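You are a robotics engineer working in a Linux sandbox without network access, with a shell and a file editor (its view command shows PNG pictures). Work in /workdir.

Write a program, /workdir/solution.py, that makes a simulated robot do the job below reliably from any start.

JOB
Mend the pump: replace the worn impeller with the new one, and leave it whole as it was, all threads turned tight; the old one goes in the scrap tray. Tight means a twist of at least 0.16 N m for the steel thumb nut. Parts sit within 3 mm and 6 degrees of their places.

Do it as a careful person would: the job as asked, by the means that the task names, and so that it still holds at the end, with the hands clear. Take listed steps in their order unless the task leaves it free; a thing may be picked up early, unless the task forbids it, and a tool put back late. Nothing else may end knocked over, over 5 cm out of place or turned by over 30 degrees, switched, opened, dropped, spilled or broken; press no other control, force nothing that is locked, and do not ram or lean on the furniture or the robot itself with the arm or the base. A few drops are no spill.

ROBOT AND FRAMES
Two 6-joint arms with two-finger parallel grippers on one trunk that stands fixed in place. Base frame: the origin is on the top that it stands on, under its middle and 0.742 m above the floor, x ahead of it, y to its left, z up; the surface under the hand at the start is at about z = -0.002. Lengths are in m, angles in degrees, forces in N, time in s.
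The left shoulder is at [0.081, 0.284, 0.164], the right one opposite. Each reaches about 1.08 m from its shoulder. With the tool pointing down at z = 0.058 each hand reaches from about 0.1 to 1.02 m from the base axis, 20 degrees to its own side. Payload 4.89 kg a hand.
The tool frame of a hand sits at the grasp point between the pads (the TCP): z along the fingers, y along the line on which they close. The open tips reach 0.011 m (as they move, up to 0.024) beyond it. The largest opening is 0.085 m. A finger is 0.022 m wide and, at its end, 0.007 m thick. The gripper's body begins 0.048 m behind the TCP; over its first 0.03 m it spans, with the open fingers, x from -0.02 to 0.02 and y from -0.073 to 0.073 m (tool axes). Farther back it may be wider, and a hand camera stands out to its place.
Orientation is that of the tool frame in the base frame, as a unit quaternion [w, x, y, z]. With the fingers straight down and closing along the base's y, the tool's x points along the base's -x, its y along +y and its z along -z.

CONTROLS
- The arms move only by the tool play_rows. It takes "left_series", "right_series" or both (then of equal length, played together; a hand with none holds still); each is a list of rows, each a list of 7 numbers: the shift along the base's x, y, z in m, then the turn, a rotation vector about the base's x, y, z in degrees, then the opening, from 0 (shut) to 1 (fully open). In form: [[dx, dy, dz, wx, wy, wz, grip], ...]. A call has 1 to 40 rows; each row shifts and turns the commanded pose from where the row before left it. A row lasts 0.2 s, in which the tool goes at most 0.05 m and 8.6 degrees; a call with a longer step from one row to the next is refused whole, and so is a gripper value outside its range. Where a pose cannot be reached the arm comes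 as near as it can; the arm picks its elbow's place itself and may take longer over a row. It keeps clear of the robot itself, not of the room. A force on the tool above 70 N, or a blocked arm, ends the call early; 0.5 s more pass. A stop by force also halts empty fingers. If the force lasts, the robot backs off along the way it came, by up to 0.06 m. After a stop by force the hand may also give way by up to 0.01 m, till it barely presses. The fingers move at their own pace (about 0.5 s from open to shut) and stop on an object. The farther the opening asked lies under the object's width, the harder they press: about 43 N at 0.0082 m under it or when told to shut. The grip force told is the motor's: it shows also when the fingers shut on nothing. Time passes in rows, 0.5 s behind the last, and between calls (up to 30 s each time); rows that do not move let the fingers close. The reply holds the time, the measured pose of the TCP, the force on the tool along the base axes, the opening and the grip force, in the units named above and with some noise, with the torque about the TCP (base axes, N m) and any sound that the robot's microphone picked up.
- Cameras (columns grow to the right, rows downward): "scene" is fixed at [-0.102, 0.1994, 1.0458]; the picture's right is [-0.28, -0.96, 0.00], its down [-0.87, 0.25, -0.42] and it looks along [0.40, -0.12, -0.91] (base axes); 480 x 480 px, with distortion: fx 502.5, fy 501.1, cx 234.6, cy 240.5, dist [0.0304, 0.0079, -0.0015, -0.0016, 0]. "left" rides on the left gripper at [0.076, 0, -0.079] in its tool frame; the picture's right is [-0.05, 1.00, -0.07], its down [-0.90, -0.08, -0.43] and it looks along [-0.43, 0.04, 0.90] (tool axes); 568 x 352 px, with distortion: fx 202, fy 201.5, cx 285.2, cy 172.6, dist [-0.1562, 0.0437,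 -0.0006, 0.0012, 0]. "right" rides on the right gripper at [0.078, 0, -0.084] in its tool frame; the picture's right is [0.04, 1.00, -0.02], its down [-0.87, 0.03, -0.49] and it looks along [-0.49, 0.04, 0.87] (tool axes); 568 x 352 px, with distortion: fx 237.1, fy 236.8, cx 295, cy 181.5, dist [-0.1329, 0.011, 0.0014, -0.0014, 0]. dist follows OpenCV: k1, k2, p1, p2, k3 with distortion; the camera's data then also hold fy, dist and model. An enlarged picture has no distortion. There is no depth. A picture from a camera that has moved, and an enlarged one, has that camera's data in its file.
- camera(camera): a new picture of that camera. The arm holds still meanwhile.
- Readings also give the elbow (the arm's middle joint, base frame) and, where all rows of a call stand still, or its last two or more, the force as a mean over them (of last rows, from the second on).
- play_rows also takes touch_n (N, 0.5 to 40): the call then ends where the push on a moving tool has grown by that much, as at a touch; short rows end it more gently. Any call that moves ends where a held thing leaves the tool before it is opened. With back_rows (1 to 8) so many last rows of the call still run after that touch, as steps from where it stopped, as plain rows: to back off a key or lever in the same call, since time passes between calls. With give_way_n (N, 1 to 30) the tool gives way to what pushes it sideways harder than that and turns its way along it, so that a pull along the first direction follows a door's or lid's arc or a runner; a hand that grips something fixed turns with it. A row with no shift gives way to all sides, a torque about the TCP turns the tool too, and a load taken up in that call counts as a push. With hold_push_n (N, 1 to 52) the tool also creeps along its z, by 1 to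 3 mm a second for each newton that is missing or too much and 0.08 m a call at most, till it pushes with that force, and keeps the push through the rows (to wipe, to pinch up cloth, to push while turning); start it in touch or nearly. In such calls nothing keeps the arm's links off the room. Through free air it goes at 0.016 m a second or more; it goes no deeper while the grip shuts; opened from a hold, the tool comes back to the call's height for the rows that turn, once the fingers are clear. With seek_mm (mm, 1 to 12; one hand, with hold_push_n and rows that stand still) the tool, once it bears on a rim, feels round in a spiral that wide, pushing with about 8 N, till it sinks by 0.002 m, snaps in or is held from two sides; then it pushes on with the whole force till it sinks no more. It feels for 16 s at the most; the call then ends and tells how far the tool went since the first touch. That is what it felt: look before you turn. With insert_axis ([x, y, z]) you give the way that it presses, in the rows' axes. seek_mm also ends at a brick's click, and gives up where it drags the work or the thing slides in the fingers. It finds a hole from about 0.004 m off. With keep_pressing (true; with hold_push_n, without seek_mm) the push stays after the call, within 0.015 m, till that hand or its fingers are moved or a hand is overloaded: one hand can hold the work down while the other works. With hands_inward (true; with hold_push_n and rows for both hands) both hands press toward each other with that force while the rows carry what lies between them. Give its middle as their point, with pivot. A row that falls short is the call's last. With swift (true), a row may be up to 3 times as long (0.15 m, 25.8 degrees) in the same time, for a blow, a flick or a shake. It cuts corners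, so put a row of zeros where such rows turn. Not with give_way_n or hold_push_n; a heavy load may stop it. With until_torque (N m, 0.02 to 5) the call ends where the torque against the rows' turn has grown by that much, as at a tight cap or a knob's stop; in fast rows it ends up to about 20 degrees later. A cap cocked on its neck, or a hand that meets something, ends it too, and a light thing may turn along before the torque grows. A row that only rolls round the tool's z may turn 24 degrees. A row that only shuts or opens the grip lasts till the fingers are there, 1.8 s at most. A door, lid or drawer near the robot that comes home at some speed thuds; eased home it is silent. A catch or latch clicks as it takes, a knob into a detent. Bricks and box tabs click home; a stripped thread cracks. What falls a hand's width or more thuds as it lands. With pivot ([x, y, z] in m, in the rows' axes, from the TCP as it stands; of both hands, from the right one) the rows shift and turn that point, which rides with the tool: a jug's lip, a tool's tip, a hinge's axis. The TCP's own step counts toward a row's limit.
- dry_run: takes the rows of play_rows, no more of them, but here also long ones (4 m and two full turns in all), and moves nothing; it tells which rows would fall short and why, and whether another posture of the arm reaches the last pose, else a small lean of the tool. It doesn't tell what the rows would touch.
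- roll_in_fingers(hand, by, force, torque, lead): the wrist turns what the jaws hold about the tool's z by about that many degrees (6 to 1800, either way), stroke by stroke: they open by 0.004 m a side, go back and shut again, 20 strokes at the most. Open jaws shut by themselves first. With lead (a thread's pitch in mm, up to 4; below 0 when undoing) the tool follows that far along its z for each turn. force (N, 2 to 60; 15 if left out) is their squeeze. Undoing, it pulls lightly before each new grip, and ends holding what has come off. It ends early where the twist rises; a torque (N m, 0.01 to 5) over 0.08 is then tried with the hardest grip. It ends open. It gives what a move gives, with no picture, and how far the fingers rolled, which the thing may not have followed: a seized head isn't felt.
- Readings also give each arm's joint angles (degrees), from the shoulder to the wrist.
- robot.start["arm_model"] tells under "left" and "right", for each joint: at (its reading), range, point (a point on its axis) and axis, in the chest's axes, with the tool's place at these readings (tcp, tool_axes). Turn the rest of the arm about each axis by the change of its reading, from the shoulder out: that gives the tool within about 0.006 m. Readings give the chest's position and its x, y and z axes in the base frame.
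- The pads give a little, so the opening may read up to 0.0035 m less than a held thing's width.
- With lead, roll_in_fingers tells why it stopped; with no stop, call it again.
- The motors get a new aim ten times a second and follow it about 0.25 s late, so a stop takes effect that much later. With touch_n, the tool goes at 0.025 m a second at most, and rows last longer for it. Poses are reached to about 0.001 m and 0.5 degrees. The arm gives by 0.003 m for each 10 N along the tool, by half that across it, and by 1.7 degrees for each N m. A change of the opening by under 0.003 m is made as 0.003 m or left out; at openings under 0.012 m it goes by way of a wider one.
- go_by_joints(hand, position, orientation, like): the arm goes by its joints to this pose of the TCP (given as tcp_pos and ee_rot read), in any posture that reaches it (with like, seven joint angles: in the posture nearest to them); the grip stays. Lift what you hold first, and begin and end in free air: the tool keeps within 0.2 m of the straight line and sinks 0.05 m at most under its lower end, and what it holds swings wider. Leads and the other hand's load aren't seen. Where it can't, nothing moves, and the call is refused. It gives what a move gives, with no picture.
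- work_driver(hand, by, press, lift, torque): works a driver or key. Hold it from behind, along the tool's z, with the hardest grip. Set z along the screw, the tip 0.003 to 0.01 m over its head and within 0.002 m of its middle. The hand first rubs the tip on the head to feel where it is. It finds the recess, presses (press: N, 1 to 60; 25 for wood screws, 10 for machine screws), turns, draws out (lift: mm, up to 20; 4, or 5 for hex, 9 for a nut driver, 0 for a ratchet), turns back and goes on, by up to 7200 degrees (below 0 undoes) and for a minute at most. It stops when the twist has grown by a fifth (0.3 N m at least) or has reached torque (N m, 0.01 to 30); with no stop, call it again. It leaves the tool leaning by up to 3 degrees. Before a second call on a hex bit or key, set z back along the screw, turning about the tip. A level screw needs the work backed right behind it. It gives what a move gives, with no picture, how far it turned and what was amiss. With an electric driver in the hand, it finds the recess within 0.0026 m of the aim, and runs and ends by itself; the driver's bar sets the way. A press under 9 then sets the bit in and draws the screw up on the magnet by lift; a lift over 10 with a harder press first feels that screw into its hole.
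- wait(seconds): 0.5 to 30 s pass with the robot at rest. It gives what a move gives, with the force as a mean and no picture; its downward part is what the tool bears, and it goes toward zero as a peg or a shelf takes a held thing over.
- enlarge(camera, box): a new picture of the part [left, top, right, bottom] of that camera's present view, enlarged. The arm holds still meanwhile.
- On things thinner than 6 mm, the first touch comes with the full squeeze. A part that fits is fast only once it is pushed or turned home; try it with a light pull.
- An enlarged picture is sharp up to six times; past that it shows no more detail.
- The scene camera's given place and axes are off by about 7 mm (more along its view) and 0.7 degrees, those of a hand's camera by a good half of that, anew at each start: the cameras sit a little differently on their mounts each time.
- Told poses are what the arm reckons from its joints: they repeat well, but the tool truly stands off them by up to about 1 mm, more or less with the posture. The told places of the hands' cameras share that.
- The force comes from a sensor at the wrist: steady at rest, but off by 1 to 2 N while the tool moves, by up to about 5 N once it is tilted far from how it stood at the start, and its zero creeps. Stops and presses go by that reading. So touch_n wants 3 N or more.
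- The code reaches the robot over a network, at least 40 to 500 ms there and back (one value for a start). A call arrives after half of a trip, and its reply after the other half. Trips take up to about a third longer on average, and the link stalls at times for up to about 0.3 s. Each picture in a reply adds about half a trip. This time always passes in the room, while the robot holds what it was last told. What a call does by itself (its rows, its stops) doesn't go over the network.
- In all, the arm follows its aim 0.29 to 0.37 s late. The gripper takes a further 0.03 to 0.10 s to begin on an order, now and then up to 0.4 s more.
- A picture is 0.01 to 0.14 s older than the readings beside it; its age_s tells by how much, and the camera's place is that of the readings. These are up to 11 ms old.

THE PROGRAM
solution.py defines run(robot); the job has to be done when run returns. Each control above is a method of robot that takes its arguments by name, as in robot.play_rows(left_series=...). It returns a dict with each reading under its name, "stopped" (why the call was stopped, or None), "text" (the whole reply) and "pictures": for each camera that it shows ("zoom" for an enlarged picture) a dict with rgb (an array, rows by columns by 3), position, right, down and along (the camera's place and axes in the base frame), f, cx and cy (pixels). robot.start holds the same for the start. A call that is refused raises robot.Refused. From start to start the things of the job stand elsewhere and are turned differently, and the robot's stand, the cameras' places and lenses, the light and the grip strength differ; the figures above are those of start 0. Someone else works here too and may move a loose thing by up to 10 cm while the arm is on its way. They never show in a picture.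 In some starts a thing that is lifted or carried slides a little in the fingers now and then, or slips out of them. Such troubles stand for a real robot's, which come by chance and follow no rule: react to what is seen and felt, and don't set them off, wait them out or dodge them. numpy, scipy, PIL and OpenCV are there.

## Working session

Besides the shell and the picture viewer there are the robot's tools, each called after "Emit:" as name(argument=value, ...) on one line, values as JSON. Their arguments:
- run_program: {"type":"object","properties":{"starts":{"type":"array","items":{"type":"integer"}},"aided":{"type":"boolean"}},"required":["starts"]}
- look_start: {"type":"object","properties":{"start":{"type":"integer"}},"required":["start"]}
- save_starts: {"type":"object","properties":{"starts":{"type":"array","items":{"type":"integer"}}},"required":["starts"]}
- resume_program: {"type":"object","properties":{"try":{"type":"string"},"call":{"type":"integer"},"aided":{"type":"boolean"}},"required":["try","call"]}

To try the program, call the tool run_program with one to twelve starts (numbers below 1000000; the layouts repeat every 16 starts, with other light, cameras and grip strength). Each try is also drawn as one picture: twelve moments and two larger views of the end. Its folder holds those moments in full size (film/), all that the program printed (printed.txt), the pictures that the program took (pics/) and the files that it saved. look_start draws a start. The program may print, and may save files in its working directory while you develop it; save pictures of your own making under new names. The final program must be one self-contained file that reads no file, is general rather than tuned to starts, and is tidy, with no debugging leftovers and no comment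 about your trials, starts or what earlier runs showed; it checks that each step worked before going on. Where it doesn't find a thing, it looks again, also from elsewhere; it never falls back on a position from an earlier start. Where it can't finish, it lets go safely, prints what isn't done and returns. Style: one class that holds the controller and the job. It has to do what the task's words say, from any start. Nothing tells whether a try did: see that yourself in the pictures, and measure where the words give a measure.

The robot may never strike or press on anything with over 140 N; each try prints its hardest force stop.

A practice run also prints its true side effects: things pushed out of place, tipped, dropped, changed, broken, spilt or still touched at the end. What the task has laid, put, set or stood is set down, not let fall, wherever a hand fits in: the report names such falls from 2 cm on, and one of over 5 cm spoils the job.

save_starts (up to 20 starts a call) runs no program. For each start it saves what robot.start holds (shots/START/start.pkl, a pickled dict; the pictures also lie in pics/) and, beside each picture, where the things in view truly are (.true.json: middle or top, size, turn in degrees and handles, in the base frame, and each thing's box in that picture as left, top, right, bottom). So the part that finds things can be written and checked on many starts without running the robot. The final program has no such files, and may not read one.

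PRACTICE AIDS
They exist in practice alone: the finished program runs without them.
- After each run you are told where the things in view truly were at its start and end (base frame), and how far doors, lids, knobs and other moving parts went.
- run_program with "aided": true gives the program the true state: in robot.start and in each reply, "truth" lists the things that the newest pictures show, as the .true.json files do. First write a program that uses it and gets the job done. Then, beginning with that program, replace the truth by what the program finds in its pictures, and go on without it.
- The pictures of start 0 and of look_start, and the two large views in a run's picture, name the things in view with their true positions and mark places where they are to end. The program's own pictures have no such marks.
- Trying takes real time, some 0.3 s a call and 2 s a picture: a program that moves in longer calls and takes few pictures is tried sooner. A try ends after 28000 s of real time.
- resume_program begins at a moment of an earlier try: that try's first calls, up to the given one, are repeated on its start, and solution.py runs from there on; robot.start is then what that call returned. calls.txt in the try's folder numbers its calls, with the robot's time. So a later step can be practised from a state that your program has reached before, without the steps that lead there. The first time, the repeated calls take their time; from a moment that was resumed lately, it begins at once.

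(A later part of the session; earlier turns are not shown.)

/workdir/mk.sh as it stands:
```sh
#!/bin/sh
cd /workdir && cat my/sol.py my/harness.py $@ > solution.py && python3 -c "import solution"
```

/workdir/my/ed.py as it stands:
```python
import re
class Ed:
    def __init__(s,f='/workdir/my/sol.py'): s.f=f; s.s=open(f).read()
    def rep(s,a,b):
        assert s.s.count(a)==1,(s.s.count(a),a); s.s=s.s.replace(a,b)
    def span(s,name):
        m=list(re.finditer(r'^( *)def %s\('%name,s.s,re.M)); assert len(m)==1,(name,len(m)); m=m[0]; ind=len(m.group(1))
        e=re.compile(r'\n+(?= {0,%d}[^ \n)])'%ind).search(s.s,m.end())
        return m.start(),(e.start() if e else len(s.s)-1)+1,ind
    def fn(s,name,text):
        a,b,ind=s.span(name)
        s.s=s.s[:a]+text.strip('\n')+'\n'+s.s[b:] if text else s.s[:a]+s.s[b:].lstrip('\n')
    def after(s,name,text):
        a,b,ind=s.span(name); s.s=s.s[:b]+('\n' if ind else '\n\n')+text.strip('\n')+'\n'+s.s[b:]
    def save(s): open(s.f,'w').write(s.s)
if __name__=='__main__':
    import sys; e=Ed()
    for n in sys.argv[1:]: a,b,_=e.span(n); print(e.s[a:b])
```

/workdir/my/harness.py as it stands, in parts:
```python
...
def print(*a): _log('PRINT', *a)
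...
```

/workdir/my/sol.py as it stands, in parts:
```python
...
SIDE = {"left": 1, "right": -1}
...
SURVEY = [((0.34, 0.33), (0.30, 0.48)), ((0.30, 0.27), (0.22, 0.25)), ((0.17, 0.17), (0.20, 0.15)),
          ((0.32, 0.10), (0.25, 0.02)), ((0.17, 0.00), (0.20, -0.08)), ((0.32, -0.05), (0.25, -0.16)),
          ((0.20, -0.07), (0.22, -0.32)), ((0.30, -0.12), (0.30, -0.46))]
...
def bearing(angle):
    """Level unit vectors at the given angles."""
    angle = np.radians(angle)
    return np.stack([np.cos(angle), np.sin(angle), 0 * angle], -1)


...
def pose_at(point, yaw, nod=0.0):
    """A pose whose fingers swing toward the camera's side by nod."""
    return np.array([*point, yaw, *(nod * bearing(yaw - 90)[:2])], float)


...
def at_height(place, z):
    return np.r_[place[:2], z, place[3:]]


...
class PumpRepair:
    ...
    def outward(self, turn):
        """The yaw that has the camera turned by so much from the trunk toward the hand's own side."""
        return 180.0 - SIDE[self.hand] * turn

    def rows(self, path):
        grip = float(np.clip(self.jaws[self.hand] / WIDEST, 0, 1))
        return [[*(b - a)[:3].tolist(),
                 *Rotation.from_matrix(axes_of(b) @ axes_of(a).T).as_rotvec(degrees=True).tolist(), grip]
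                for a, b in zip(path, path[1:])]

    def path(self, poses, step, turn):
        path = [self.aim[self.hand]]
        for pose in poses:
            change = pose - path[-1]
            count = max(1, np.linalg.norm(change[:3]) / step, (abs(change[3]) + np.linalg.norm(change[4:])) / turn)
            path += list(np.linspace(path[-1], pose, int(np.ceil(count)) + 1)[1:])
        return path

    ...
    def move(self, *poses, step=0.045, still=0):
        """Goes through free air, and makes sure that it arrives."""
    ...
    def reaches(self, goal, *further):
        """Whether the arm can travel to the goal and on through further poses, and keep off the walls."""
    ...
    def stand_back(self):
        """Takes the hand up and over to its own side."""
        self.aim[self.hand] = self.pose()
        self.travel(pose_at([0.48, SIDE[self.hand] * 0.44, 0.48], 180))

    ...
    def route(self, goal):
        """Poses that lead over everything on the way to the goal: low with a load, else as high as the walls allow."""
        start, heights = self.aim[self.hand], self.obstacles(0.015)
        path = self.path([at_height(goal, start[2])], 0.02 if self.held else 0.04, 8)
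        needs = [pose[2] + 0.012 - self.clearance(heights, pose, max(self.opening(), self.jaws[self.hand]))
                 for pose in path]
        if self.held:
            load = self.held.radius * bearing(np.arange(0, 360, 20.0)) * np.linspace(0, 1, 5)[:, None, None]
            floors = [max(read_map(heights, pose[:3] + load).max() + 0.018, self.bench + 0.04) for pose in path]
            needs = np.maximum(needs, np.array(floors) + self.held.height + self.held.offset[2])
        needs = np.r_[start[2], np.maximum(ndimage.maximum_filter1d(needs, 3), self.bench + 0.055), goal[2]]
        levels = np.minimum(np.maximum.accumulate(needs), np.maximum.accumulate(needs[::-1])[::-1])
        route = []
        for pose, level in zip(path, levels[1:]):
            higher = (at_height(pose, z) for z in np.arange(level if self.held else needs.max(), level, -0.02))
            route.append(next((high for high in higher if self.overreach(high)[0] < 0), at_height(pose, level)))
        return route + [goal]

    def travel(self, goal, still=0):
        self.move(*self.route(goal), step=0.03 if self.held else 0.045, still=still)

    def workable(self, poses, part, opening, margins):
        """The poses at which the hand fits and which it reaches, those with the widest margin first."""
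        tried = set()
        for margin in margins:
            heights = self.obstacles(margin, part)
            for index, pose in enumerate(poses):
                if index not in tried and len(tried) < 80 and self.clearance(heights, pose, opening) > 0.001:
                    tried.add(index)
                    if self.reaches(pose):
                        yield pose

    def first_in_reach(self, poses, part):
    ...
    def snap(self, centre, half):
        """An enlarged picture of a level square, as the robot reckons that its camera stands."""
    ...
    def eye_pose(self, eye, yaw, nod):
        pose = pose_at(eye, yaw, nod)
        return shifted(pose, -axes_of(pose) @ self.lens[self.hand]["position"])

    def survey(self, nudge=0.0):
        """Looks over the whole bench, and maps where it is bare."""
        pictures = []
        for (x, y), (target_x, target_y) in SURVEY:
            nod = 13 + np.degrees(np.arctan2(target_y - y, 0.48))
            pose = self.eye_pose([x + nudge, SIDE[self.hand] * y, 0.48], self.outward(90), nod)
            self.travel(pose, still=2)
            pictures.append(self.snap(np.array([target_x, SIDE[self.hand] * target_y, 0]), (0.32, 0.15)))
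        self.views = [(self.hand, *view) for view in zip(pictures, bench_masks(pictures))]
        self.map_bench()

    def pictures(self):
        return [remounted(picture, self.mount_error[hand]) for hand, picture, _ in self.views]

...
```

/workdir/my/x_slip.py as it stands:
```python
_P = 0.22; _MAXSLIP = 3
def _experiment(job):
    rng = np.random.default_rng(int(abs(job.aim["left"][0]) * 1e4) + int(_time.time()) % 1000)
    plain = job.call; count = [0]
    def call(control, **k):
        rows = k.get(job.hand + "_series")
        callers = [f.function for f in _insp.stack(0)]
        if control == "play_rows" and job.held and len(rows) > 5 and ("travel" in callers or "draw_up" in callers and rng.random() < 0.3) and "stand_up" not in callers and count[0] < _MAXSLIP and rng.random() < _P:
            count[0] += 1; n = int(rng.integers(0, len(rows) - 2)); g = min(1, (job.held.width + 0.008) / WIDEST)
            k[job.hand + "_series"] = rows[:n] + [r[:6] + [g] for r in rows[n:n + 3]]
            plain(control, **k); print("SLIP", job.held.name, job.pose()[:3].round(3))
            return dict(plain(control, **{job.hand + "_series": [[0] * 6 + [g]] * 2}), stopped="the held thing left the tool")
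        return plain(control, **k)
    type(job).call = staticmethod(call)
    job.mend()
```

```bash
cd /workdir; ls -la runs | tail -12; df -h /workdir /tmp | cat; du -sh runs my; free -m
```

```text
drwxr-xr-x  4 agent agent 4096 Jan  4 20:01 023_start6
drwxr-xr-x  4 agent agent 4096 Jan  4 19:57 023_start7
drwxr-xr-x  4 agent agent 4096 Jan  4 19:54 023_start8
drwxr-xr-x  4 agent agent 4096 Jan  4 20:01 023_start9
drwxr-xr-x  4 agent agent 4096 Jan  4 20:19 024_start1
drwxr-xr-x  4 agent agent 4096 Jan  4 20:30 024_start13
drwxr-xr-x  4 agent agent 4096 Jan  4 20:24 024_start15
drwxr-xr-x  4 agent agent 4096 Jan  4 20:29 024_start3
drwxr-xr-x  4 agent agent 4096 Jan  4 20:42 024_start4
drwxr-xr-x  4 agent agent 4096 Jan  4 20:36 024_start6
drwxr-xr-x  4 agent agent 4096 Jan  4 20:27 024_start8
drwxr-xr-x  4 agent agent 4096 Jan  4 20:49 024_start9
Filesystem      Size  Used Avail Use% Mounted on
/dev/vda        252G  6.1G   76G   8% /
/dev/vda        252G  6.1G   76G   8% /
4.0G	runs
622M	my
               total        used        free      shared  buff/cache   available
Mem:            3984         346        3257          13         622        3637
Swap:              0           0           0
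```

Emit:
run_program(starts=[3], aided=true)

```text
start 3: the program ran to its end; ended at 56 s after 38 calls; force stops 0; side effects: none; picture: runs/026_start3/film.png
truly, at the start (base frame, m): new impeller middle [0.022, 0.128, 0.001], turned -16.0 degrees; pump housing middle [0.176, 0.151, 0.099], turned -87.0 degrees; steel thumb nut middle [0.23, 0.154, 0.114], turned 35.0 degrees; steel thumb nut middle [0.145, 0.197, 0.114], turned 16.0 degrees; steel thumb nut middle [0.151, 0.102, 0.114], turned -87.0 degrees; scrap top [0.169, -0.069, -0.003], turned 19.0 degrees; leaflet middle [0.496, 0.168, 0.132], turned -91.0 degrees
truly, at the end (base frame, m): new impeller middle [0.022, 0.128, 0.001], turned -16.0 degrees; pump housing middle [0.176, 0.151, 0.099], turned -87.0 degrees; steel thumb nut middle [0.23, 0.154, 0.114], turned 35.0 degrees; steel thumb nut middle [0.145, 0.197, 0.114], turned 16.0 degrees; steel thumb nut middle [0.151, 0.102, 0.114], turned -87.0 degrees; scrap top [0.169, -0.069, -0.003], turned 19.0 degrees
37 50.0 Stopped, as the pump cannot be found. Not done: the whole repair.
```

```bash
cd /workdir; ./lg 026_start3 0 40 170
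```

```text
 0 0.0 > mend 
 0 0.0 > change_hand 
 0 0.0 > stand_back 
 1 2.0 . play 6 [0.4797 0.4403 0.4799 179.7708] F [0.2, 0.2, 0.5] Tz 0.0 o 0.0851 g 0.0 
 1 2.0 > measure_pump 
 1 2.0 > find_pump 
 1 2.0 > survey 0.0000
 2 7.0 . play 21 [0.3449 -0.3005 0.3712 270.168 ] F [0.4, 0.9, 0.1] Tz -0.03 o 0.0851 g 0.1 
 3 7.0 TRUE new impeller (0.022, 0.128, 0.001) -16.0 0 rel [-322.9 428.5 -370.2]
 3 7.0 TRUE pump housing (0.176, 0.151, 0.099) -87.0 0 rel [-168.9 451.5 -272.2]
 3 7.0 TRUE nut (0.23, 0.154, 0.114) 35.0 0 rel [-114.9 454.5 -257.2]
 3 7.0 TRUE nut (0.145, 0.197, 0.114) 16.0 0 rel [-199.9 497.5 -257.2]
 3 7.0 TRUE nut (0.151, 0.102, 0.114) -87.0 0 rel [-193.9 402.5 -257.2]
 4 9.5 . play 7 [0.3049 -0.2062 0.3876 270.3255] F [-0.1, 0.5, 0.0] Tz -0.03 o 0.0851 g 0.1 
 5 9.5 TRUE scrap tray (0.169, -0.069, 0.008) 19.0 0 rel [-135.9 137.2 -379.6]
 6 12.3 . play 9 [0.1749 -0.1059 0.3881 270.3255] F [0.6, 0.5, 0.1] Tz -0.04 o 0.0851 g 0.0 
 8 15.1 . play 9 [0.3253 -0.0247 0.3961 270.3242] F [-0.2, 0.1, -0.4] Tz 0.0 o 0.0851 g 0.1 
 10 17.9 . play 9 [0.1749 0.0752 0.3964 270.3242] F [0.2, 0.3, 0.0] Tz 0.0 o 0.0851 g 0.1 
 11 17.9 TRUE shaft cap (0.175, 0.151, 0.091) -87.0 0 rel [0.1 75.8 -305.4]
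 11 17.9 TRUE worn impeller (0.175, 0.151, 0.075) -87.0 0 rel [0.1 75.8 -321.4]
 12 20.5 . play 8 [0.3254 0.1298 0.401 270.3242] F [0.0, 0.2, 0.0] Tz -0.04 o 0.0851 g 0.0 
 14 23.2 . play 8 [0.2054 0.1668 0.4237 270.245 ] F [0.4, -0.3, 0.7] Tz -0.02 o 0.0851 g 0.1 
 16 25.6 . play 7 [0.3052 0.224 0.437 270.2479] F [-0.5, -0.1, 0.1] Tz -0.03 o 0.0851 g 0.1 
 17 25.6 > map_bench 
 17 25.6 < find_tray (0.8681, [0.171 -0.069 0.025], 20)
 18 25.6 . dry right hand would fall short: row 6, 7 (row 6: the arm would meet the other arm; short by 0.023 m and 7.0 degrees; no clear posture
 19 25.6 . dry right hand would fall short: row 4, 5, 6, 7, 8 (row 4: the arm would meet the other arm; short by 0.006 m and 1.0 degrees; no clea
 19 25.6 > survey 0.0400
 20 31.4 . play 19 [0.3845 -0.3011 0.3709 270. ] F [0.4, 0.8, 0.2] Tz -0.01 o 0.0851 g 0.0 
 22 33.8 . play 7 [0.3451 -0.2061 0.3883 270.1628] F [-0.1, 0.6, 0.0] Tz -0.02 o 0.0851 g 0.0 
 24 36.6 . play 9 [0.2146 -0.1066 0.3878 270.1628] F [-0.2, 0.3, 0.2] Tz -0.02 o 0.0851 g 0.1 
 26 39.4 . play 9 [0.3648 -0.0248 0.3961 270.1621] F [0.1, 0.6, -0.2] Tz -0.01 o 0.0851 g 0.1 
 28 42.3 . play 9 [0.2152 0.0751 0.396 270.1621] F [0.6, 0.4, 0.1] Tz -0.04 o 0.0851 g 0.1 
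 30 44.9 . play 8 [0.3652 0.13 0.4007 270.1621] F [-0.1, -0.1, 0.7] Tz -0.02 o 0.0851 g 0.1 
 32 47.5 . play 8 [0.2448 0.1668 0.4235 270. ] F [0.3, 0.1, 0.0] Tz -0.04 o 0.0851 g 0.2 
 34 50.0 . play 7 [0.3447 0.2241 0.4377 270. ] F [0.0, 0.0, 0.2] Tz -0.03 o 0.0851 g 0.0 
 35 50.0 > map_bench 
 35 50.0 < find_tray (0.8537, [0.171 -0.069 0.025], 20)
 36 50.0 . dry right hand would fall short: row 6, 7 (row 6: the arm would meet the other arm; short by 0.023 m and 5.0 degrees; no clear posture
 37 50.0 . dry right hand would fall short: row 6, 7, 8, 9 (row 6: the arm would meet the other arm; short by 0.041 m and 5.0 degrees; no clear p
 37 50.0 !! find_pump RuntimeError('the pump cannot be found')
 37 50.0 !! measure_pump RuntimeError('the pump cannot be found')
 37 50.0 PRINT Stopped, as the pump cannot be found. Not done: the whole repair.
 37 50.0 > withdraw 
 37 50.0 > stand_back 
 38 55.9 . play 19 [0.4807 -0.4408 0.4797 180.2292] F [-0.3, 0.6, -0.3] Tz -0.03 o 0.0851 g 0.1 
 38 55.9 cpu 2.1232045160000004 wall 32.97826886177063
```

```bash
cd /workdir; cat > my/x_rest.py <<'EOF'
def _experiment(job):
    job.stand_back(); job.hand = "right"; job.terrain[:] = -1
    job.move(pose_at([0.3, -0.05, 0.36], 270))
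    G = {}
    pumps = [np.array([0.16, 0.16, 0.128]), np.array([0.2, 0.16, 0.128])]
    G['over'] = [[job.eye_pose(at_height(p + 0.03 * bearing(job.outward(90)), 0.46), job.outward(90), 15)] for p in pumps]
    G['surv'] = [[job.eye_pose([x, -y, 0.48], 270, 13 + np.degrees(np.arctan2(ty - y, 0.48)))] for (x, y), (tx, ty) in SURVEY[-2:]]
    G['cal'] = [[pose_at([p[0] + a, p[1] - b, z], job.outward(t), n)] for p in pumps[:1] for a, b, z, t, n in ((0, -0.04, 0.33, 90, 15), (0, 0, 0.31, 200, 0), (0, 0.05, 0.2, 195, 0), (0.05, 0, 0.2, 120, 0), (0, 0.04, 0.2, 90, -10), (0.03, -0.02, 0.21, 70, 25), (0.03, 0.04, 0.2, 30, 0))]
    G['nut'] = [[pose_at(np.array([0.172, 0.152, z]) + 0.058 * bearing(a), y) for z, y in ((0.27, 228), (0.14, 228), (0.14, 398))] for a in (60, 90, 120, 150)]
    for k, p in dict(a=(0.02, 0.13), b=(0.13, 0.19), c=(0.27, 0.25), d=(0.3, 0.35), e=(0.4, 0.25)).items():
        G[k] = [[job.eye_pose(np.r_[p, 0.26] + 0.078 * bearing(y), y, 0), pose_at([*p, 0.03], y)] for y in (195, 240, 285, 330, 375)]
    for rest in [(0.44, 0.46, 0.48), (0.44, 0.40, 0.48), (0.36, 0.46, 0.48), (0.36, 0.42, 0.48), (0.36, 0.38, 0.48), (0.3, 0.46, 0.48), (0.3, 0.42, 0.48), (0.36, 0.46, 0.36), (0.3, 0.46, 0.36), (0.4, 0.44, 0.6), (0.32, 0.44, 0.6)]:
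        job.hand = "left"
        try: job.move(pose_at(rest, 180))
        except LookupError: _sys.stdout.write(f'{rest} no\n'); continue
        job.hand = "right"; out = ''
        for k, paths in G.items():
            out += ' ' + k + ':' + ''.join('x' if "other arm" in t else '-' if 'short' in t else 'o' for t in (job.robot.dry_run(right_series=job.rows(job.path(p, 0.15, 45)))["text"] for p in paths))
        _sys.stdout.write(f'{rest} {np.round(job.readings["left_elbow"], 2)} {out}\n')
EOF
./mk.sh my/x_rest.py
```

```text
(no output)
```

Emit:
run_program(starts=[3], aided=true)

```text
start 3: the program ran to its end; ended at 76 s after 453 calls; force stops 0; side effects: none; picture: runs/027_start3/film.png
truly, at the start (base frame, m): new impeller middle [0.022, 0.128, 0.001], turned -16.0 degrees; pump housing middle [0.176, 0.151, 0.099], turned -87.0 degrees; steel thumb nut middle [0.23, 0.154, 0.114], turned 35.0 degrees; steel thumb nut middle [0.145, 0.197, 0.114], turned 16.0 degrees; steel thumb nut middle [0.151, 0.102, 0.114], turned -87.0 degrees; scrap top [0.169, -0.069, -0.003], turned 19.0 degrees; leaflet middle [0.496, 0.168, 0.132], turned -91.0 degrees
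truly, at the end (base frame, m): new impeller middle [0.022, 0.128, 0.001], turned -16.0 degrees; pump housing middle [0.176, 0.151, 0.099], turned -87.0 degrees; steel thumb nut middle [0.23, 0.154, 0.114], turned 35.0 degrees; steel thumb nut middle [0.145, 0.197, 0.114], turned 16.0 degrees; steel thumb nut middle [0.151, 0.102, 0.114], turned -87.0 degrees; scrap top [0.169, -0.069, -0.003], turned 19.0 degrees; scrap tray middle [0.169, -0.069, 0.008], turned 19.0 degrees; leaflet middle [0.496, 0.168, 0.132], turned -91.0 degrees
(0.44, 0.46, 0.48) [-0.03  0.37  0.58]  over:xo surv:oo cal:xooooxo nut:xxxx a:----- b:xxxxx c:xxooo d:ooooo e:ooooo
(0.44, 0.4, 0.48) [-0.04  0.38  0.57]  over:oo surv:oo cal:oooooxo nut:xxxx a:----- b:xxxxx c:ooooo d:ooooo e:ooooo
(0.36, 0.46, 0.48) [-0.09  0.31  0.55]  over:oo surv:oo cal:xooooxo nut:xxxx a:xxxxx b:xxxxx c:xxooo d:xoooo e:ooooo
(0.36, 0.42, 0.48) [-0.1   0.33  0.55]  over:oo surv:oo cal:oooooxo nut:xxxx a:xxxxx b:xxxxx c:xxooo d:ooooo e:ooooo
(0.36, 0.38, 0.48) [-0.11  0.35  0.55]  over:oo surv:oo cal:oooooxo nut:xxxx a:---xx b:xxxxx c:ooooo d:ooooo e:ooooo
(0.3, 0.46, 0.48) [-0.11  0.26  0.52]  over:xo surv:oo cal:xooooxo nut:xxxx a:xxxxx b:xxxxx c:xxxxx d:xoxoo e:ooooo
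(0.3, 0.42, 0.48) [-0.13  0.28  0.52]  over:oo surv:oo cal:oooooxo nut:xxxx a:xxxxx b:xxxxx c:xxooo d:xxxxx e:ooooo
(0.36, 0.46, 0.36) [-0.11  0.29  0.53]  over:oo surv:oo cal:xooooxo nut:xxxx a:xxxxx b:xxxxx c:xxooo d:xoooo e:ooooo
(0.3, 0.46, 0.36) [-0.14  0.23  0.49]  over:oo surv:oo cal:xooooxo nut:xxxx a:xxxxx b:xxxxx c:xxxxx d:xxxxx e:ooooo
(0.4, 0.44, 0.6) [-0.01  0.38  0.58]  over:xo surv:oo cal:xooooxo nut:xxxx a:----- b:xxxxx c:xxooo d:ooooo e:ooooo
(0.32, 0.44, 0.6) [-0.06  0.33  0.56]  over:oo surv:oo cal:xooooxo nut:xxxx a:xxxxx b:xxxxx c:xxooo d:xoooo e:ooooo
```

```bash
cd /workdir; grep -n "rest = " my/sol_v4.py; python3 - <<'EOF'
import re
s=open('my/x_rest.py').read()
s=re.sub(r"for rest in \[.*\]:","for rest in [(0.44, 0.36, 0.48), (0.44, 0.3, 0.48), (0.44, 0.36, 0.6), (0.44, 0.3, 0.6), (0.44, 0.24, 0.6), (0.36, 0.32, 0.6), (0.36, 0.26, 0.6), (0.36, 0.26, 0.68), (0.3, 0.3, 0.6), (0.3, 0.26, 0.66)]:",s)
s=s.replace("""''.join('x' if "other arm" in t else""","""''.join(t.split('row ')[1][0] if "other arm" in t else""")
open('my/x_rest.py','w').write(s)
EOF
./mk.sh my/x_rest.py
```

```text
657:        rest = pose_at([0.44, SIDE[self.hand] * 0.3, 0.46], 180)
```

Emit:
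run_program(starts=[3], aided=true)

```text
start 3: the program ran to its end; ended at 69 s after 412 calls; force stops 0; side effects: none; picture: runs/028_start3/film.png
truly, at the start (base frame, m): new impeller middle [0.022, 0.128, 0.001], turned -16.0 degrees; pump housing middle [0.176, 0.151, 0.099], turned -87.0 degrees; steel thumb nut middle [0.23, 0.154, 0.114], turned 35.0 degrees; steel thumb nut middle [0.145, 0.197, 0.114], turned 16.0 degrees; steel thumb nut middle [0.151, 0.102, 0.114], turned -87.0 degrees; scrap top [0.169, -0.069, -0.003], turned 19.0 degrees; leaflet middle [0.496, 0.168, 0.132], turned -91.0 degrees
truly, at the end (base frame, m): new impeller middle [0.022, 0.128, 0.001], turned -16.0 degrees; pump housing middle [0.176, 0.151, 0.099], turned -87.0 degrees; steel thumb nut middle [0.23, 0.154, 0.114], turned 35.0 degrees; steel thumb nut middle [0.145, 0.197, 0.114], turned 16.0 degrees; steel thumb nut middle [0.151, 0.102, 0.114], turned -87.0 degrees; scrap top [0.169, -0.069, -0.003], turned 19.0 degrees; scrap tray middle [0.169, -0.069, 0.008], turned 19.0 degrees; leaflet middle [0.496, 0.168, 0.132], turned -91.0 degrees
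(0.44, 0.36, 0.48) [-0.04  0.39  0.58]  over:oo surv:oo cal:ooooo2o nut:3433 a:---3- b:33333 c:ooooo d:ooooo e:ooooo
(0.44, 0.3, 0.48) [-0.03  0.41  0.58]  over:oo surv:oo cal:ooooooo nut:o444 a:---33 b:33433 c:ooooo d:ooooo e:33333
(0.44, 0.36, 0.6) [0.02 0.41 0.59]  over:2o surv:oo cal:2oooo2o nut:3333 a:---3- b:33333 c:ooooo d:ooooo e:ooooo
(0.44, 0.3, 0.6) [0.04 0.41 0.59]  over:2o surv:oo cal:2oooooo nut:4433 a:---33 b:33333 c:ooooo d:ooooo e:ooooo
(0.44, 0.24, 0.6) [0.06 0.41 0.59]  over:oo surv:oo cal:2oooooo nut:o433 a:4--33 b:33443 c:ooooo d:ooooo e:ooooo
(0.36, 0.32, 0.6) [-0.04  0.4   0.58]  over:oo surv:oo cal:ooooooo nut:3433 a:---33 b:33333 c:ooooo d:ooooo e:ooooo
(0.36, 0.26, 0.6) [-0.02  0.42  0.58]  over:oo surv:oo cal:ooooooo nut:o444 a:3--33 b:33443 c:ooooo d:ooooo e:ooooo
(0.36, 0.26, 0.68) [0.06 0.41 0.59]  over:2o surv:oo cal:2oooooo nut:o433 a:---33 b:33433 c:ooooo d:ooooo e:ooooo
(0.3, 0.3, 0.6) [-0.08  0.4   0.56]  over:oo surv:oo cal:ooooooo nut:3444 a:4--33 b:33443 c:ooooo d:ooooo e:ooooo
(0.3, 0.26, 0.66) [-0.01  0.42  0.58]  over:oo surv:oo cal:ooooooo nut:o444 a:3--33 b:33443 c:ooooo d:ooooo e:ooooo
```

```bash
cd /workdir/my; cat > /tmp/e5.py <<'EOF'
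from ed import *
e=Ed()
e.rep("pose_at([0.48, SIDE[self.hand] * 0.44, 0.48], 180)","pose_at([0.36, SIDE[self.hand] * 0.26, 0.6], 180)")
e.rep("""        route = []
        for pose, level in zip(path, levels[1:]):
            higher = (at_height(pose, z) for z in np.arange(level if self.held else needs.max(), level, -0.02))""",
"""        route, cruise = [], self.bench if self.held else min(needs.max(), 0.32)
        for pose, level in zip(path, levels[1:]):
            higher = (at_height(pose, z) for z in np.arange(cruise, level, -0.02))""")
e.rep("""            self.travel(pose, still=2)
            pictures.append(self.snap(""","""            if self.reaches(pose):
                self.travel(pose, still=2)
                pictures.append(self.snap(""")
e.rep("""        self.views = [(self.hand, *view)""","""        if len(pictures) < 4:
            raise LookupError("the bench cannot be looked over")
        self.views = [(self.hand, *view)""")
e.save()
EOF
PYTHONPATH=. python3 /tmp/e5.py; cd ..; ./mk.sh my/x_slip.py
```

```text
(no output)
```

Emit:
run_program(starts=[1,3,4,7,8,15], aided=true)

```text
start 1: the program ran to its end; ended at 1830 s after 750 calls; force stops 0; side effects: none; picture: runs/029_start1/film.png
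truly, at the start (base frame, m): new impeller middle [0.348, 0.12, 0.004], turned 42.0 degrees; pump housing middle [0.189, 0.136, 0.1], turned -93.0 degrees; shaft cap middle [0.188, 0.136, 0.092], turned -93.0 degrees; steel thumb nut middle [0.242, 0.132, 0.114], turned -93.0 degrees; steel thumb nut middle [0.164, 0.184, 0.114], turned -93.0 degrees; steel thumb nut middle [0.159, 0.091, 0.114], turned -93.0 degrees; worn impeller middle [0.188, 0.136, 0.077], turned -93.0 degrees; scrap top [0.055, -0.148, 0.001], turned -54.0 degrees; leaflet middle [0.525, 0.164, 0.139], turned -96.0 degrees
truly, at the end (base frame, m): new impeller middle [0.188, 0.136, 0.077], turned 26.0 degrees; pump housing middle [0.188, 0.135, 0.1], turned -93.0 degrees; shaft cap middle [0.188, 0.136, 0.093], turned 176.0 degrees; steel thumb nut middle [0.242, 0.132, 0.114], turned -18.0 degrees; steel thumb nut middle [0.164, 0.184, 0.114], turned -88.0 degrees; steel thumb nut middle [0.159, 0.091, 0.114], turned 12.0 degrees; worn impeller middle [0.053, -0.149, 0.008], turned -116.0 degrees; scrap top [0.055, -0.148, 0.001], turned -54.0 degrees
184 672.2 SLIP third thumb nut [0.29 0.183 0.086]
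297 850.4 SLIP new impeller [0.312 0.123 0.148]
563 1347.5 SLIP second thumb nut [0.16 0.073 0.166]
703 1650.9 third thumb nut cannot be gripped squarely
749 1825.2 The pump is mended.

start 3: the program ran to its end; ended at 1131 s after 494 calls; force stops 0; side effects: dp nut0 was dropped, not set down; picture: runs/029_start3/film.png
truly, at the start (base frame, m): new impeller middle [0.022, 0.128, 0.001], turned -16.0 degrees; pump housing middle [0.176, 0.151, 0.099], turned -87.0 degrees; steel thumb nut middle [0.23, 0.154, 0.114], turned 35.0 degrees; steel thumb nut middle [0.145, 0.197, 0.114], turned 16.0 degrees; steel thumb nut middle [0.151, 0.102, 0.114], turned -87.0 degrees; scrap top [0.169, -0.069, -0.003], turned 19.0 degrees; leaflet middle [0.496, 0.168, 0.132], turned -91.0 degrees
truly, at the end (base frame, m): new impeller middle [0.022, 0.128, 0.001], turned -16.0 degrees; pump housing middle [0.174, 0.229, 0.098], turned 28.0 degrees; shaft cap middle [0.175, 0.151, 0.091], turned -87.0 degrees; steel thumb nut middle [0.283, 0.184, 0.0], turned -69.0 degrees; steel thumb nut middle [0.288, 0.294, 0.0], turned -69.0 degrees; steel thumb nut middle [0.257, 0.044, 0.0], turned 168.0 degrees; worn impeller middle [0.175, 0.151, 0.075], turned -87.0 degrees; scrap top [0.169, -0.069, -0.003], turned 19.0 degrees
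136 322.9 SLIP first thumb nut [0.302 0.194 0.07 ]
155 355.3 second thumb nut's stud is out of reach
170 520.2 SLIP second thumb nut [0.211 0.232 0.125]
293 895.2 SLIP housing [0.203 0.222 0.21 ]
322 919.9 bench cannot be looked over
350 952.5 bench cannot be looked over
379 986.3 bench cannot be looked over
407 1019.1 bench cannot be looked over
436 1052.9 bench cannot be looked over
464 1085.4 bench cannot be looked over
492 1117.9 bench cannot be looked over
492 1117.9 Stopped, as the bench cannot be looked over. Not done: taking off the housing, taking off the shaft cap, scrapping the

start 4: the program ran to its end; ended at 3063 s after 1844 calls; force stops 0; side effects: dp housing was dropped, not set down; picture: runs/029_start4/film.png
truly, at the start (base frame, m): new impeller middle [0.219, -0.209, 0.004], turned -141.0 degrees; pump housing middle [0.174, -0.08, 0.112], turned -94.0 degrees; steel thumb nut middle [0.233, -0.084, 0.13], turned -92.0 degrees; steel thumb nut middle [0.147, -0.025, 0.129], turned -179.0 degrees; steel thumb nut middle [0.14, -0.129, 0.128], turned -94.0 degrees; scrap top [0.012, -0.21, 0.0], turned -94.0 degrees; leaflet middle [0.433, -0.144, 0.121], turned -92.0 degrees
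truly, at the end (base frame, m): new impeller middle [0.219, -0.209, 0.004], turned -141.0 degrees; pump housing middle [0.229, 0.038, 0.046], turned -86.0 degrees; shaft cap middle [0.173, -0.079, 0.102], turned -94.0 degrees; steel thumb nut middle [0.26, -0.05, 0.003], turned 88.0 degrees; steel thumb nut middle [0.147, 0.062, 0.003], turned -120.0 degrees; steel thumb nut middle [0.287, -0.168, 0.003], turned 54.0 degrees; worn impeller middle [0.173, -0.079, 0.086], turned -94.0 degrees; scrap top [0.012, -0.21, 0.0], turned -94.0 degrees
185 765.0 SLIP third thumb nut [ 0.262 -0.046 0.17 ]
242 849.1 SLIP housing [0.233 0.065 0.169]
502 1306.1 housing cannot be found
798 1638.3 housing cannot be found
880 1743.5 something is in way of housing
965 1849.1 something is in way of housing
1246 2296.2 housing cannot be found
1538 2625.9 housing cannot be found
1843 3061.7 housing cannot be found
1843 3061.7 Stopped, as the housing cannot be found. Not done: taking off the housing, taking off the shaft cap, scrapping the wor

start 7: the program ran to its end; ended at 961 s after 477 calls; force stops 0; side effects: dp nut0 was dropped, not set down; picture: runs/029_start7/film.png
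truly, at the start (base frame, m): new impeller middle [0.243, -0.177, 0.004], turned -14.0 degrees; pump housing middle [0.158, -0.114, 0.109], turned -88.0 degrees; steel thumb nut middle [0.216, -0.111, 0.126], turned 170.0 degrees; steel thumb nut middle [0.127, -0.065, 0.124], turned -88.0 degrees; steel thumb nut middle [0.131, -0.166, 0.126], turned 170.0 degrees; scrap top [0.281, -0.406, 0.0], turned 23.0 degrees; leaflet middle [0.412, -0.034, 0.121], turned -76.0 degrees; scrap tray middle [0.281, -0.406, 0.011], turned 23.0 degrees
truly, at the end (base frame, m): new impeller middle [0.243, -0.177, 0.004], turned -14.0 degrees; pump housing middle [0.158, -0.114, 0.109], turned -88.0 degrees; steel thumb nut middle [0.257, -0.085, 0.003], turned -110.0 degrees; steel thumb nut middle [0.094, -0.055, 0.003], turned 178.0 degrees; steel thumb nut middle [0.131, -0.166, 0.126], turned 170.0 degrees; scrap top [0.281, -0.406, 0.0], turned 23.0 degrees
135 276.1 SLIP first thumb nut [ 0.231 -0.088 0.175]
197 535.7 SLIP second thumb nut [0.135 0.03 0.065]
242 597.5 fallen second thumb nut is out of reach
282 657.9 fallen second thumb nut is out of reach
320 717.4 fallen second thumb nut is out of reach
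360 778.7 fallen second thumb nut is out of reach
399 839.5 fallen second thumb nut is out of reach
438 899.6 fallen second thumb nut is out of reach
476 959.2 fallen second thumb nut is out of reach
476 959.2 Stopped, as the fallen second thumb nut is out of reach. Not done: taking off the second thumb nut, taking off the third

start 8: the program ran to its end; ended at 3841 s after 2255 calls; force stops 0; side effects: dp nut2 was dropped, not set down; picture: runs/029_start8/film.png
truly, at the start (base frame, m): new impeller middle [0.308, 0.072, 0.008], turned -43.0 degrees; pump housing middle [0.186, 0.051, 0.108], turned -90.0 degrees; shaft cap middle [0.185, 0.051, 0.1], turned -90.0 degrees; steel thumb nut middle [0.241, 0.051, 0.123], turned -90.0 degrees; steel thumb nut middle [0.158, 0.1, 0.123], turned -90.0 degrees; steel thumb nut middle [0.157, 0.003, 0.123], turned -90.0 degrees; worn impeller middle [0.185, 0.051, 0.084], turned -90.0 degrees; scrap top [0.141, -0.153, 0.004], turned 177.0 degrees; leaflet middle [0.502, 0.03, 0.129], turned -101.0 degrees
truly, at the end (base frame, m): 
181 748.3 SLIP third thumb nut [ 0.25 -0.057 0.086]
295 960.1 SLIP new impeller [0.23 0.058 0.171]
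504 1314.9 new impeller cannot be found
789 1763.1 new impeller cannot be found
1088 2151.0 new impeller cannot be found
1373 2606.4 new impeller cannot be found
1671 2996.7 new impeller cannot be found
1955 3448.3 new impeller cannot be found
2254 3839.3 new impeller cannot be found
2254 3839.3 Stopped, as the new impeller cannot be found. Not done: fitting the new impeller, fitting the shaft cap, fitting the h

start 15: the program ran to its end; ended at 793 s after 310 calls; force stops 0; side effects: none; picture: runs/029_start15/film.png
truly, at the start (base frame, m): new impeller middle [0.129, 0.187, 0.005], turned -61.0 degrees; pump housing middle [0.196, 0.061, 0.1], turned -89.0 degrees; steel thumb nut middle [0.249, 0.062, 0.114], turned -89.0 degrees; steel thumb nut middle [0.168, 0.106, 0.114], turned -89.0 degrees; steel thumb nut middle [0.17, 0.014, 0.115], turned -103.0 degrees; worn impeller middle [0.195, 0.061, 0.077], turned -89.0 degrees; scrap top [0.269, -0.113, 0.001], turned -23.0 degrees; leaflet middle [0.502, 0.182, 0.131], turned -83.0 degrees
truly, at the end (base frame, m): new impeller middle [0.099, 0.098, 0.005], turned -62.0 degrees; pump housing middle [0.272, 0.301, 0.033], turned -90.0 degrees; shaft cap middle [0.315, 0.03, 0.004], turned -121.0 degrees; steel thumb nut middle [0.316, 0.105, 0.004], turned -3.0 degrees; steel thumb nut middle [0.241, 0.194, 0.004], turned -44.0 degrees; steel thumb nut middle [0.148, -0.062, 0.004], turned -135.0 degrees; worn impeller middle [0.27, -0.114, 0.009], turned -85.0 degrees; scrap top [0.269, -0.113, 0.001], turned -23.0 degrees
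274 742.4 new impeller has been moved
279 749.5 arm cannot reach a pose that job needs
284 755.5 arm cannot reach a pose that job needs
289 761.6 arm cannot reach a pose that job needs
294 767.6 arm cannot reach a pose that job needs
299 773.7 arm cannot reach a pose that job needs
304 779.8 arm cannot reach a pose that job needs
309 785.8 arm cannot reach a pose that job needs
309 785.8 Stopped, as the arm cannot reach a pose that the job needs. Not done: fitting the new impeller, fitting the shaft cap, f
```

```bash
cd /workdir; ./lg 029_start15 268 284 210 | grep -v "TRUE\|find_face"; echo; ./lg 029_start3 290 325 230 | grep -v "TRUE.*\(nut\|cap\|imp\)\|find_face" | head -40
```

```text
 269 736.2 . play 22 [0.1311 0.1837 0.0669 329.1366] F [-1.2, -0.1, 1.1] Tz 0.0 o 0.0524 g 0.0 
 270 737.2 . play 1 [0.1321 0.1852 0.067 329.1366] F [-1.5, 0.1, 0.6] Tz -0.01 o 0.0524 g 0.0 
 271 740.2 . play 11 {'touch_n': 5} [0.1321 0.1857 0.025 329.1366] F [-1.2, -0.2, 1.5] Tz 0.01 o 0.0524 g 0.1 
 272 741.1 . play 1 [0.1322 0.1858 0.0241 329.1366] F [-1.1, 0.2, 1.8] Tz 0.03 o 0.0524 g 0.0 
 273 742.4 . play 3 [0.1322 0.1858 0.0242 329.1366] F [-1.0, 0.1, 1.8] Tz 0.02 o 0.0524 g 0.0 
 274 742.4 !! pick_up LookupError('the new impeller has been moved')
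 274 742.4 !! fetch LookupError('the new impeller has been moved')
 274 742.4 !! fit_impeller LookupError('the new impeller has been moved')
 274 742.4 PRINT new impeller has been moved
 274 742.4 > fit_impeller <new impeller bench [0.1286 0.1873 0.011 ] y59.0>
 274 742.4 > fetch <new impeller bench [0.1286 0.1873 0.011 ] y59.0>
 274 742.4 > find <new impeller bench [0.1286 0.1873 0.011 ] y59.0>
 274 742.4 > sight <new impeller bench [0.1286 0.1873 0.011 ] y59.0>
 276 745.4 . play 9 [0.1257 0.1936 0.1661 329.9822] F [-1.2, -0.3, 1.4] Tz 0.0 o 0.0524 g 0.0 
 277 746.8 . play 3 [0.1257 0.1936 0.1662 329.9822] F [-1.2, -0.4, 1.1] Tz 0.0 o 0.0524 g 0.0 
 278 748.1 . play 3 [0.1257 0.1935 0.1661 329.9822] F [-1.1, -0.4, 1.3] Tz 0.0 o 0.0524 g 0.1 
 279 749.5 . play 3 [0.1257 0.1935 0.1662 329.9822] F [-1.0, -0.1, 0.8] Tz -0.01 o 0.0524 g 0.0 
 279 749.5 !! sight LookupError('the arm cannot reach a pose that the job needs')
 279 749.5 !! find LookupError('the arm cannot reach a pose that the job needs')
 279 749.5 !! fetch LookupError('the arm cannot reach a pose that the job needs')
 279 749.5 !! fit_impeller LookupError('the arm cannot reach a pose that the job needs')
 279 749.5 PRINT arm cannot reach a pose that job needs
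 279 749.5 > fit_impeller <new impeller bench [0.1286 0.1873 0.011 ] y59.0>
 279 749.5 > fetch <new impeller bench [0.1286 0.1873 0.011 ] y59.0>
 279 749.5 > find <new impeller bench [0.1286 0.1873 0.011 ] y59.0>
 279 749.5 > sight <new impeller bench [0.1286 0.1873 0.011 ] y59.0>
 281 751.5 . play 5 [0.1257 0.1935 0.1661 329.9822] F [-1.1, -0.4, 1.0] Tz 0.0 o 0.0524 g 0.0 
 282 752.9 . play 3 [0.1257 0.1936 0.1662 329.9822] F [-1.1, 0.0, 1.2] Tz 0.0 o 0.0524 g 0.1 
 283 754.2 . play 3 [0.1257 0.1936 0.1662 329.9822] F [-1.2, -0.1, 1.1] Tz 0.0 o 0.0524 g 0.1 
 284 755.5 . play 3 [0.1257 0.1935 0.1662 329.9822] F [-1.1, -0.4, 0.9] Tz 0.0 o 0.0524 g 0.1 
 284 755.5 !! sight LookupError('the arm cannot reach a pose that the job needs')
 284 755.5 !! find LookupError('the arm cannot reach a pose that the job needs')
 284 755.5 !! fetch LookupError('the arm cannot reach a pose that the job needs')
 284 755.5 !! fit_impeller LookupError('the arm cannot reach a pose that the job needs')
 284 755.5 PRINT arm cannot reach a pose that job needs
 284 755.5 > fit_impeller <new impeller bench [0.1286 0.1873 0.011 ] y59.0>
 284 755.5 > fetch <new impeller bench [0.1286 0.1873 0.011 ] y59.0>
 284 755.5 > find <new impeller bench [0.1286 0.1873 0.011 ] y59.0>
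 284 755.5 > sight <new impeller bench [0.1286 0.1873 0.011 ] y59.0>

 290 887.5 > draw_up <housing hand [0.1757 0.1508 0.1357] y3.2>, pump
 291 892.8 . play 21 [0.1759 0.1505 0.1746 243.185 ] F [-0.5, 0.5, -0.4] Tz -0.03 o 0.0304 g 42.1 
 291 892.8 < draw_up <housing hand [0.1757 0.1508 0.1357] y3.2>
 291 892.8 < pull_off <housing hand [0.1757 0.1508 0.1357] y3.2>
 291 892.8 > put_aside 
 291 892.8 > parking <housing hand [0.1757 0.1508 0.1357] y3.2>, False
 292 892.8 < parking [0.2696 0.4047 0.0685 240. 0. 0. ] <housing hand [0.1757 0.1508 0.1357] y3.2>
 292 892.8 > set_down [0.2696 0.4047 0.0685 240. 0. 0. ], bench
 293 895.2 . play 6 [0.2029 0.2225 0.2097 242.1635] F [-0.1, -0.2, 0.5] Tz -0.03 o 0.0384 g 0.0 
 293 895.2 PRINT SLIP housing [0.203 0.222 0.21 ]
 294 896.4 . play 2 [0.2029 0.2224 0.2099 242.1635] F [-0.1, -0.2, 0.2] Tz -0.03 o 0.0384 g 0.0 
 294 896.4 !! set_down LookupError('the housing slipped out of the fingers')
 294 896.4 !! put_aside LookupError('the housing slipped out of the fingers')
 294 896.4 !! remove LookupError('the housing slipped out of the fingers')
 294 896.4 PRINT housing slipped out of fingers
 294 896.4 > remove <housing lost [0.2029 0.2224 0.2099] y3.2>
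 294 896.4 > find <housing lost [0.2029 0.2224 0.2099] y3.2>
 294 896.4 > search <housing lost [0.2029 0.2224 0.2099] y3.2>
 294 896.4 > examine <housing lost [0.2029 0.2224 0.2099] y3.2>, [0.2029 0.2224 -0.0075], 0.0220, 0.0080
 294 896.4 > sight <housing lost [0.2029 0.2224 0.0664] y3.2>, 0.0220
 296 900.9 . play 16 [0.2036 0.2285 0.2059 329.9822] F [0.1, 0.3, 0.5] Tz -0.02 o 0.0 g 33.9 
 297 900.9 TRUE pump housing (0.174, 0.229, 0.098) 28.0 84 rel [-29.6 0.5 -107.9]
 299 905.4 . play 16 [0.2085 0.2213 0.2065 239.9022] F [-0.1, 0.3, 0.3] Tz -0.03 o 0.0 g 33.7 
 301 905.4 . dry right hand would fall short: row 15, 16 (row 15: the arm would meet the other arm; short by 0.005 m and 7.0 degrees; no clear post
 303 908.0 . play 6 [0.2361 0.2685 0.188 240.0634] F [-0.5, 0.0, 0.4] Tz 0.02 o 0.0 g 33.6 
 304 908.0 < sight False <housing lost [0.2029 0.2224 0.0664] y3.2>
 306 912.9 . play 18 [0.204 0.2281 0.2062 330.2036] F [-0.2, 0.7, 0.3] Tz -0.04 o 0.0 g 34.1 
 309 917.3 . play 16 [0.2087 0.2213 0.2064 240.1581] F [0.0, 0.3, 0.5] Tz -0.02 o 0.0 g 33.6 
 311 917.3 . dry right hand would fall short: row 15, 16 (row 15: the arm would meet the other arm; short by 0.005 m and 7.0 degrees; no clear post
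 313 919.9 . play 6 [0.2358 0.2683 0.1877 240.1635] F [-0.5, 0.3, 0.7] Tz 0.02 o 0.0 g 33.8 
 314 919.9 < find_lying (0.109, [0.1985 0.2484 0.0267], [-0.73 -0.62 -0.29])
 314 919.9 < examine (0.109, [0.1985 0.2484 0.0267], [-0.73 -0.62 -0.29]) <housing lost [0.2029 0.2224 0.0664] y3.2>
 314 919.9 > survey 
 315 919.9 . dry right hand would fall short: row 1 (row 1: the arm would meet the other arm; short by 0.045 m and 0.0 degrees; another posture of 
 316 919.9 . dry right hand would fall short: row 1 (row 1: the arm would meet the other arm; short by 0.045 m and 0.0 degrees; another posture of 
 317 919.9 . dry right hand would fall short: row 1 (row 1: the arm would meet the other arm; short by 0.045 m and 0.0 degrees; another posture of 
 318 919.9 . dry right hand would fall short: row 1 (row 1: the arm would meet the other arm; short by 0.045 m and 0.0 degrees; another posture of 
 319 919.9 . dry right hand would fall short: row 1 (row 1: the arm would meet the other arm; short by 0.045 m and 0.0 degrees; another posture of 
 320 919.9 . dry right hand would fall short: row 1 (row 1: the arm would meet the other arm; short by 0.045 m and 0.0 degrees; another posture of 
 321 919.9 . dry right hand would fall short: row 1, 2 (row 1: the arm would meet the other arm; short by 0.045 m and 0.0 degrees; another posture 
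```

```bash
cd /workdir; ./hl 029_start7 197 283 150 | grep -v "< sight False\|survey" | head -20; ./lg 029_start7 215 242 200 | grep "dry" | cut -c1-160| sed -e 's/short by.*//' | awk '{$1="";$2="";print}' | sort | uniq -c | head -5; echo; ./hl 029_start8 295 504 150 | grep -v "< sight False\|survey\|TRUE.*\(nut\|cap\|hous\)" | head -20; grep "TRUE new imp" runs/029_start8/log.txt | tail -3;  grep "TRUE pump h" runs/029_start4/log.txt | tail -3; python3 - <<'EOF'
import cv2,glob,numpy as np
ims=[]
for s in (3,4,7,8):
    f=sorted(glob.glob(f'/workdir/runs/029_start{s}/film/*.png'))[-1]; im=cv2.imread(f); print(f,im.shape)
    ims.append(im)
cv2.imwrite('/workdir/my/m.png',np.vstack([np.hstack(ims[:2]),np.hstack(ims[2:])]))
EOF
```

```text
197 HEARD 'thud'
197 . play 11 [0.134 0.029 0.065 330.454] F [0.6, -0.3, 0.9] Tz 0.02 o 0.032 g 0.0 ['heard: thud']
197 PRINT SLIP second nut [0.135 0.03 0.065]
198 !! set_down LookupError('the second nut slipped out of the fingers')
198 !! put_aside LookupError('the second nut slipped out of the fingers')
198 PRINT second nut slipped out of fingers
198 > remove <second nut lost [0.134 0.029 0.065] y2.4>
198 > ex [0.134 0.029 -0.005], 0.022, 0.008 201 TRUE nut (0.094, -0.055, 0.003) 178.0 180
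=> (0.027, [0.139 0.007 0.004], [-0.99 0.05 -0.12])
231 > ex [0.093 -0.057 -0.005], 0.016, 0.008 => (0.532, [0.093 -0.054 0.002], [0. 0.02 -1. ])
241 > stand_up <second nut lost [0.093 -0.054 -0.005] y2.4>, [0.093 -0.054 0.002], [0.004 0.015 -0.999]
241 > change_hand 
242 !! stand_up LookupError('the fallen second nut is out of reach')
242 PRINT fallen second nut is out of reach
242 > remove <second nut lost [0.093 -0.054 -0.005] y2.4>
242 > on_seat <second nut lost [0.093 -0.054 -0.005] y2.4>
270 < on_seat False <second nut lost [0.093 -0.054 -0.005] y2.4>
270 > ex [0.093 -0.054 -0.005], 0.022, 0.008 => (0.579, [0.093 -0.054 0.002], [-0. 0.01 -1. ])
281 > stand_up <second nut lost [0.093 -0.054 -0.005] y2.4>, [0.093 -0.054 0.002], [-0.001 0.011 -0.999]
281 > change_hand 
      1   . dry right hand would fall short: row 16 (row 16: the arm would meet the robot's body;

295 HEARD 'thud'
295 . play 13 [0.230 0.058 0.170 277.541] F [0.1, -0.8, -0.8] Tz -0.02 o 0.054 g 0.1 ['heard: thud']
295 PRINT SLIP new impeller [0.23 0.058 0.171]
296 !! slip_over LookupError('the new impeller slipped out of the fingers')
296 PRINT new impeller slipped out of fingers
296 > fit_impeller <new impeller lost [0.230 0.058 0.170] y16.5>
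296 > on_seat <new impeller lost [0.230 0.058 0.170] y16.5>
323 < on_seat False <new impeller lost [0.230 0.058 0.170] y16.5>
378 > ex [0.225 0.074 0.072], 0.024, 0.046 => (0.281, [0.242 0.050 0.101], [-0.05 -0.06 1. ])
387 > ex [0.225 0.028 0.072], 0.024, 0.046 => (0.243, [0.241 0.051 0.101], [0.12 0.13 0.99])
396 > ex [0.185 0.051 0.072], 0.024, 0.046 => (0.248, [0.186 0.048 0.092], [0.16 -0.33 -0.93])
405 > ex [0.186 0.097 0.072], 0.024, 0.046 => (0.264, [0.159 0.099 0.102], [-0.29 0.04 0.96])
414 > ex [0.185 0.005 0.072], 0.024, 0.046 => (0.203, [0.171 0.013 0.110], [-0.39 -0.92 -0.02])
424 > ex [0.146 0.074 0.072], 0.024, 0.046 => (0.273, [0.158 0.100 0.102], [-0.01 0.02 1. ])
433 > ex [0.145 0.029 0.072], 0.024, 0.046 => (0.185, [0.158 0.005 0.106], [0.12 0.37 -0.92])
442 > ex [0.112 -0.176 0.003], 0.028, 0.008 => (0.075, [0.115 -0.150 0.006], [-0.07 -1. -0.01])
451 > ex [0.164 -0.181 0.003], 0.028, 0.008 => (0.061, [0.171 -0.158 0.023], [0.05 0.04 -1. ])
461 > ex [0.169 -0.129 0.003], 0.028, 0.008 => (0.064, [0.170 -0.155 0.011], [-0.03 0.22 -0.97])
470 > ex [0.117 -0.124 0.003], 0.028, 0.008 => (0.073, [0.115 -0.150 0.007], [-0.09 -1. -0.03])
503 > change_hand 
   4    8.4       TRUE new impeller (0.308, 0.072, 0.008) -43.0 0 rel [ -34.9  371.9 -359.6]
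 292  953.9       TRUE new impeller (0.308, 0.073, 0.008) -43.0 0 rel [ -0.5   0.3 -16.1]
   4    8.5       TRUE pump housing (0.174, -0.08, 0.112) -94.0 0 rel [-169.9  220.3 -251.3]
 239  840.5      TRUE pump housing (0.173, -0.079, 0.112) -94.0 0 rel [  0.8   0.4 -35.9]
 246  854.6         TRUE pump housing (0.229, 0.038, 0.046) -86.0 21 rel [   0.6  -34.4 -182.8]
/workdir/runs/029_start3/film/11_1131s.png (400, 640, 3)
/workdir/runs/029_start4/film/11_3063s.png (400, 640, 3)
/workdir/runs/029_start7/film/11_961s.png (400, 640, 3)
/workdir/runs/029_start8/film/11_3841s.png (400, 640, 3)
```

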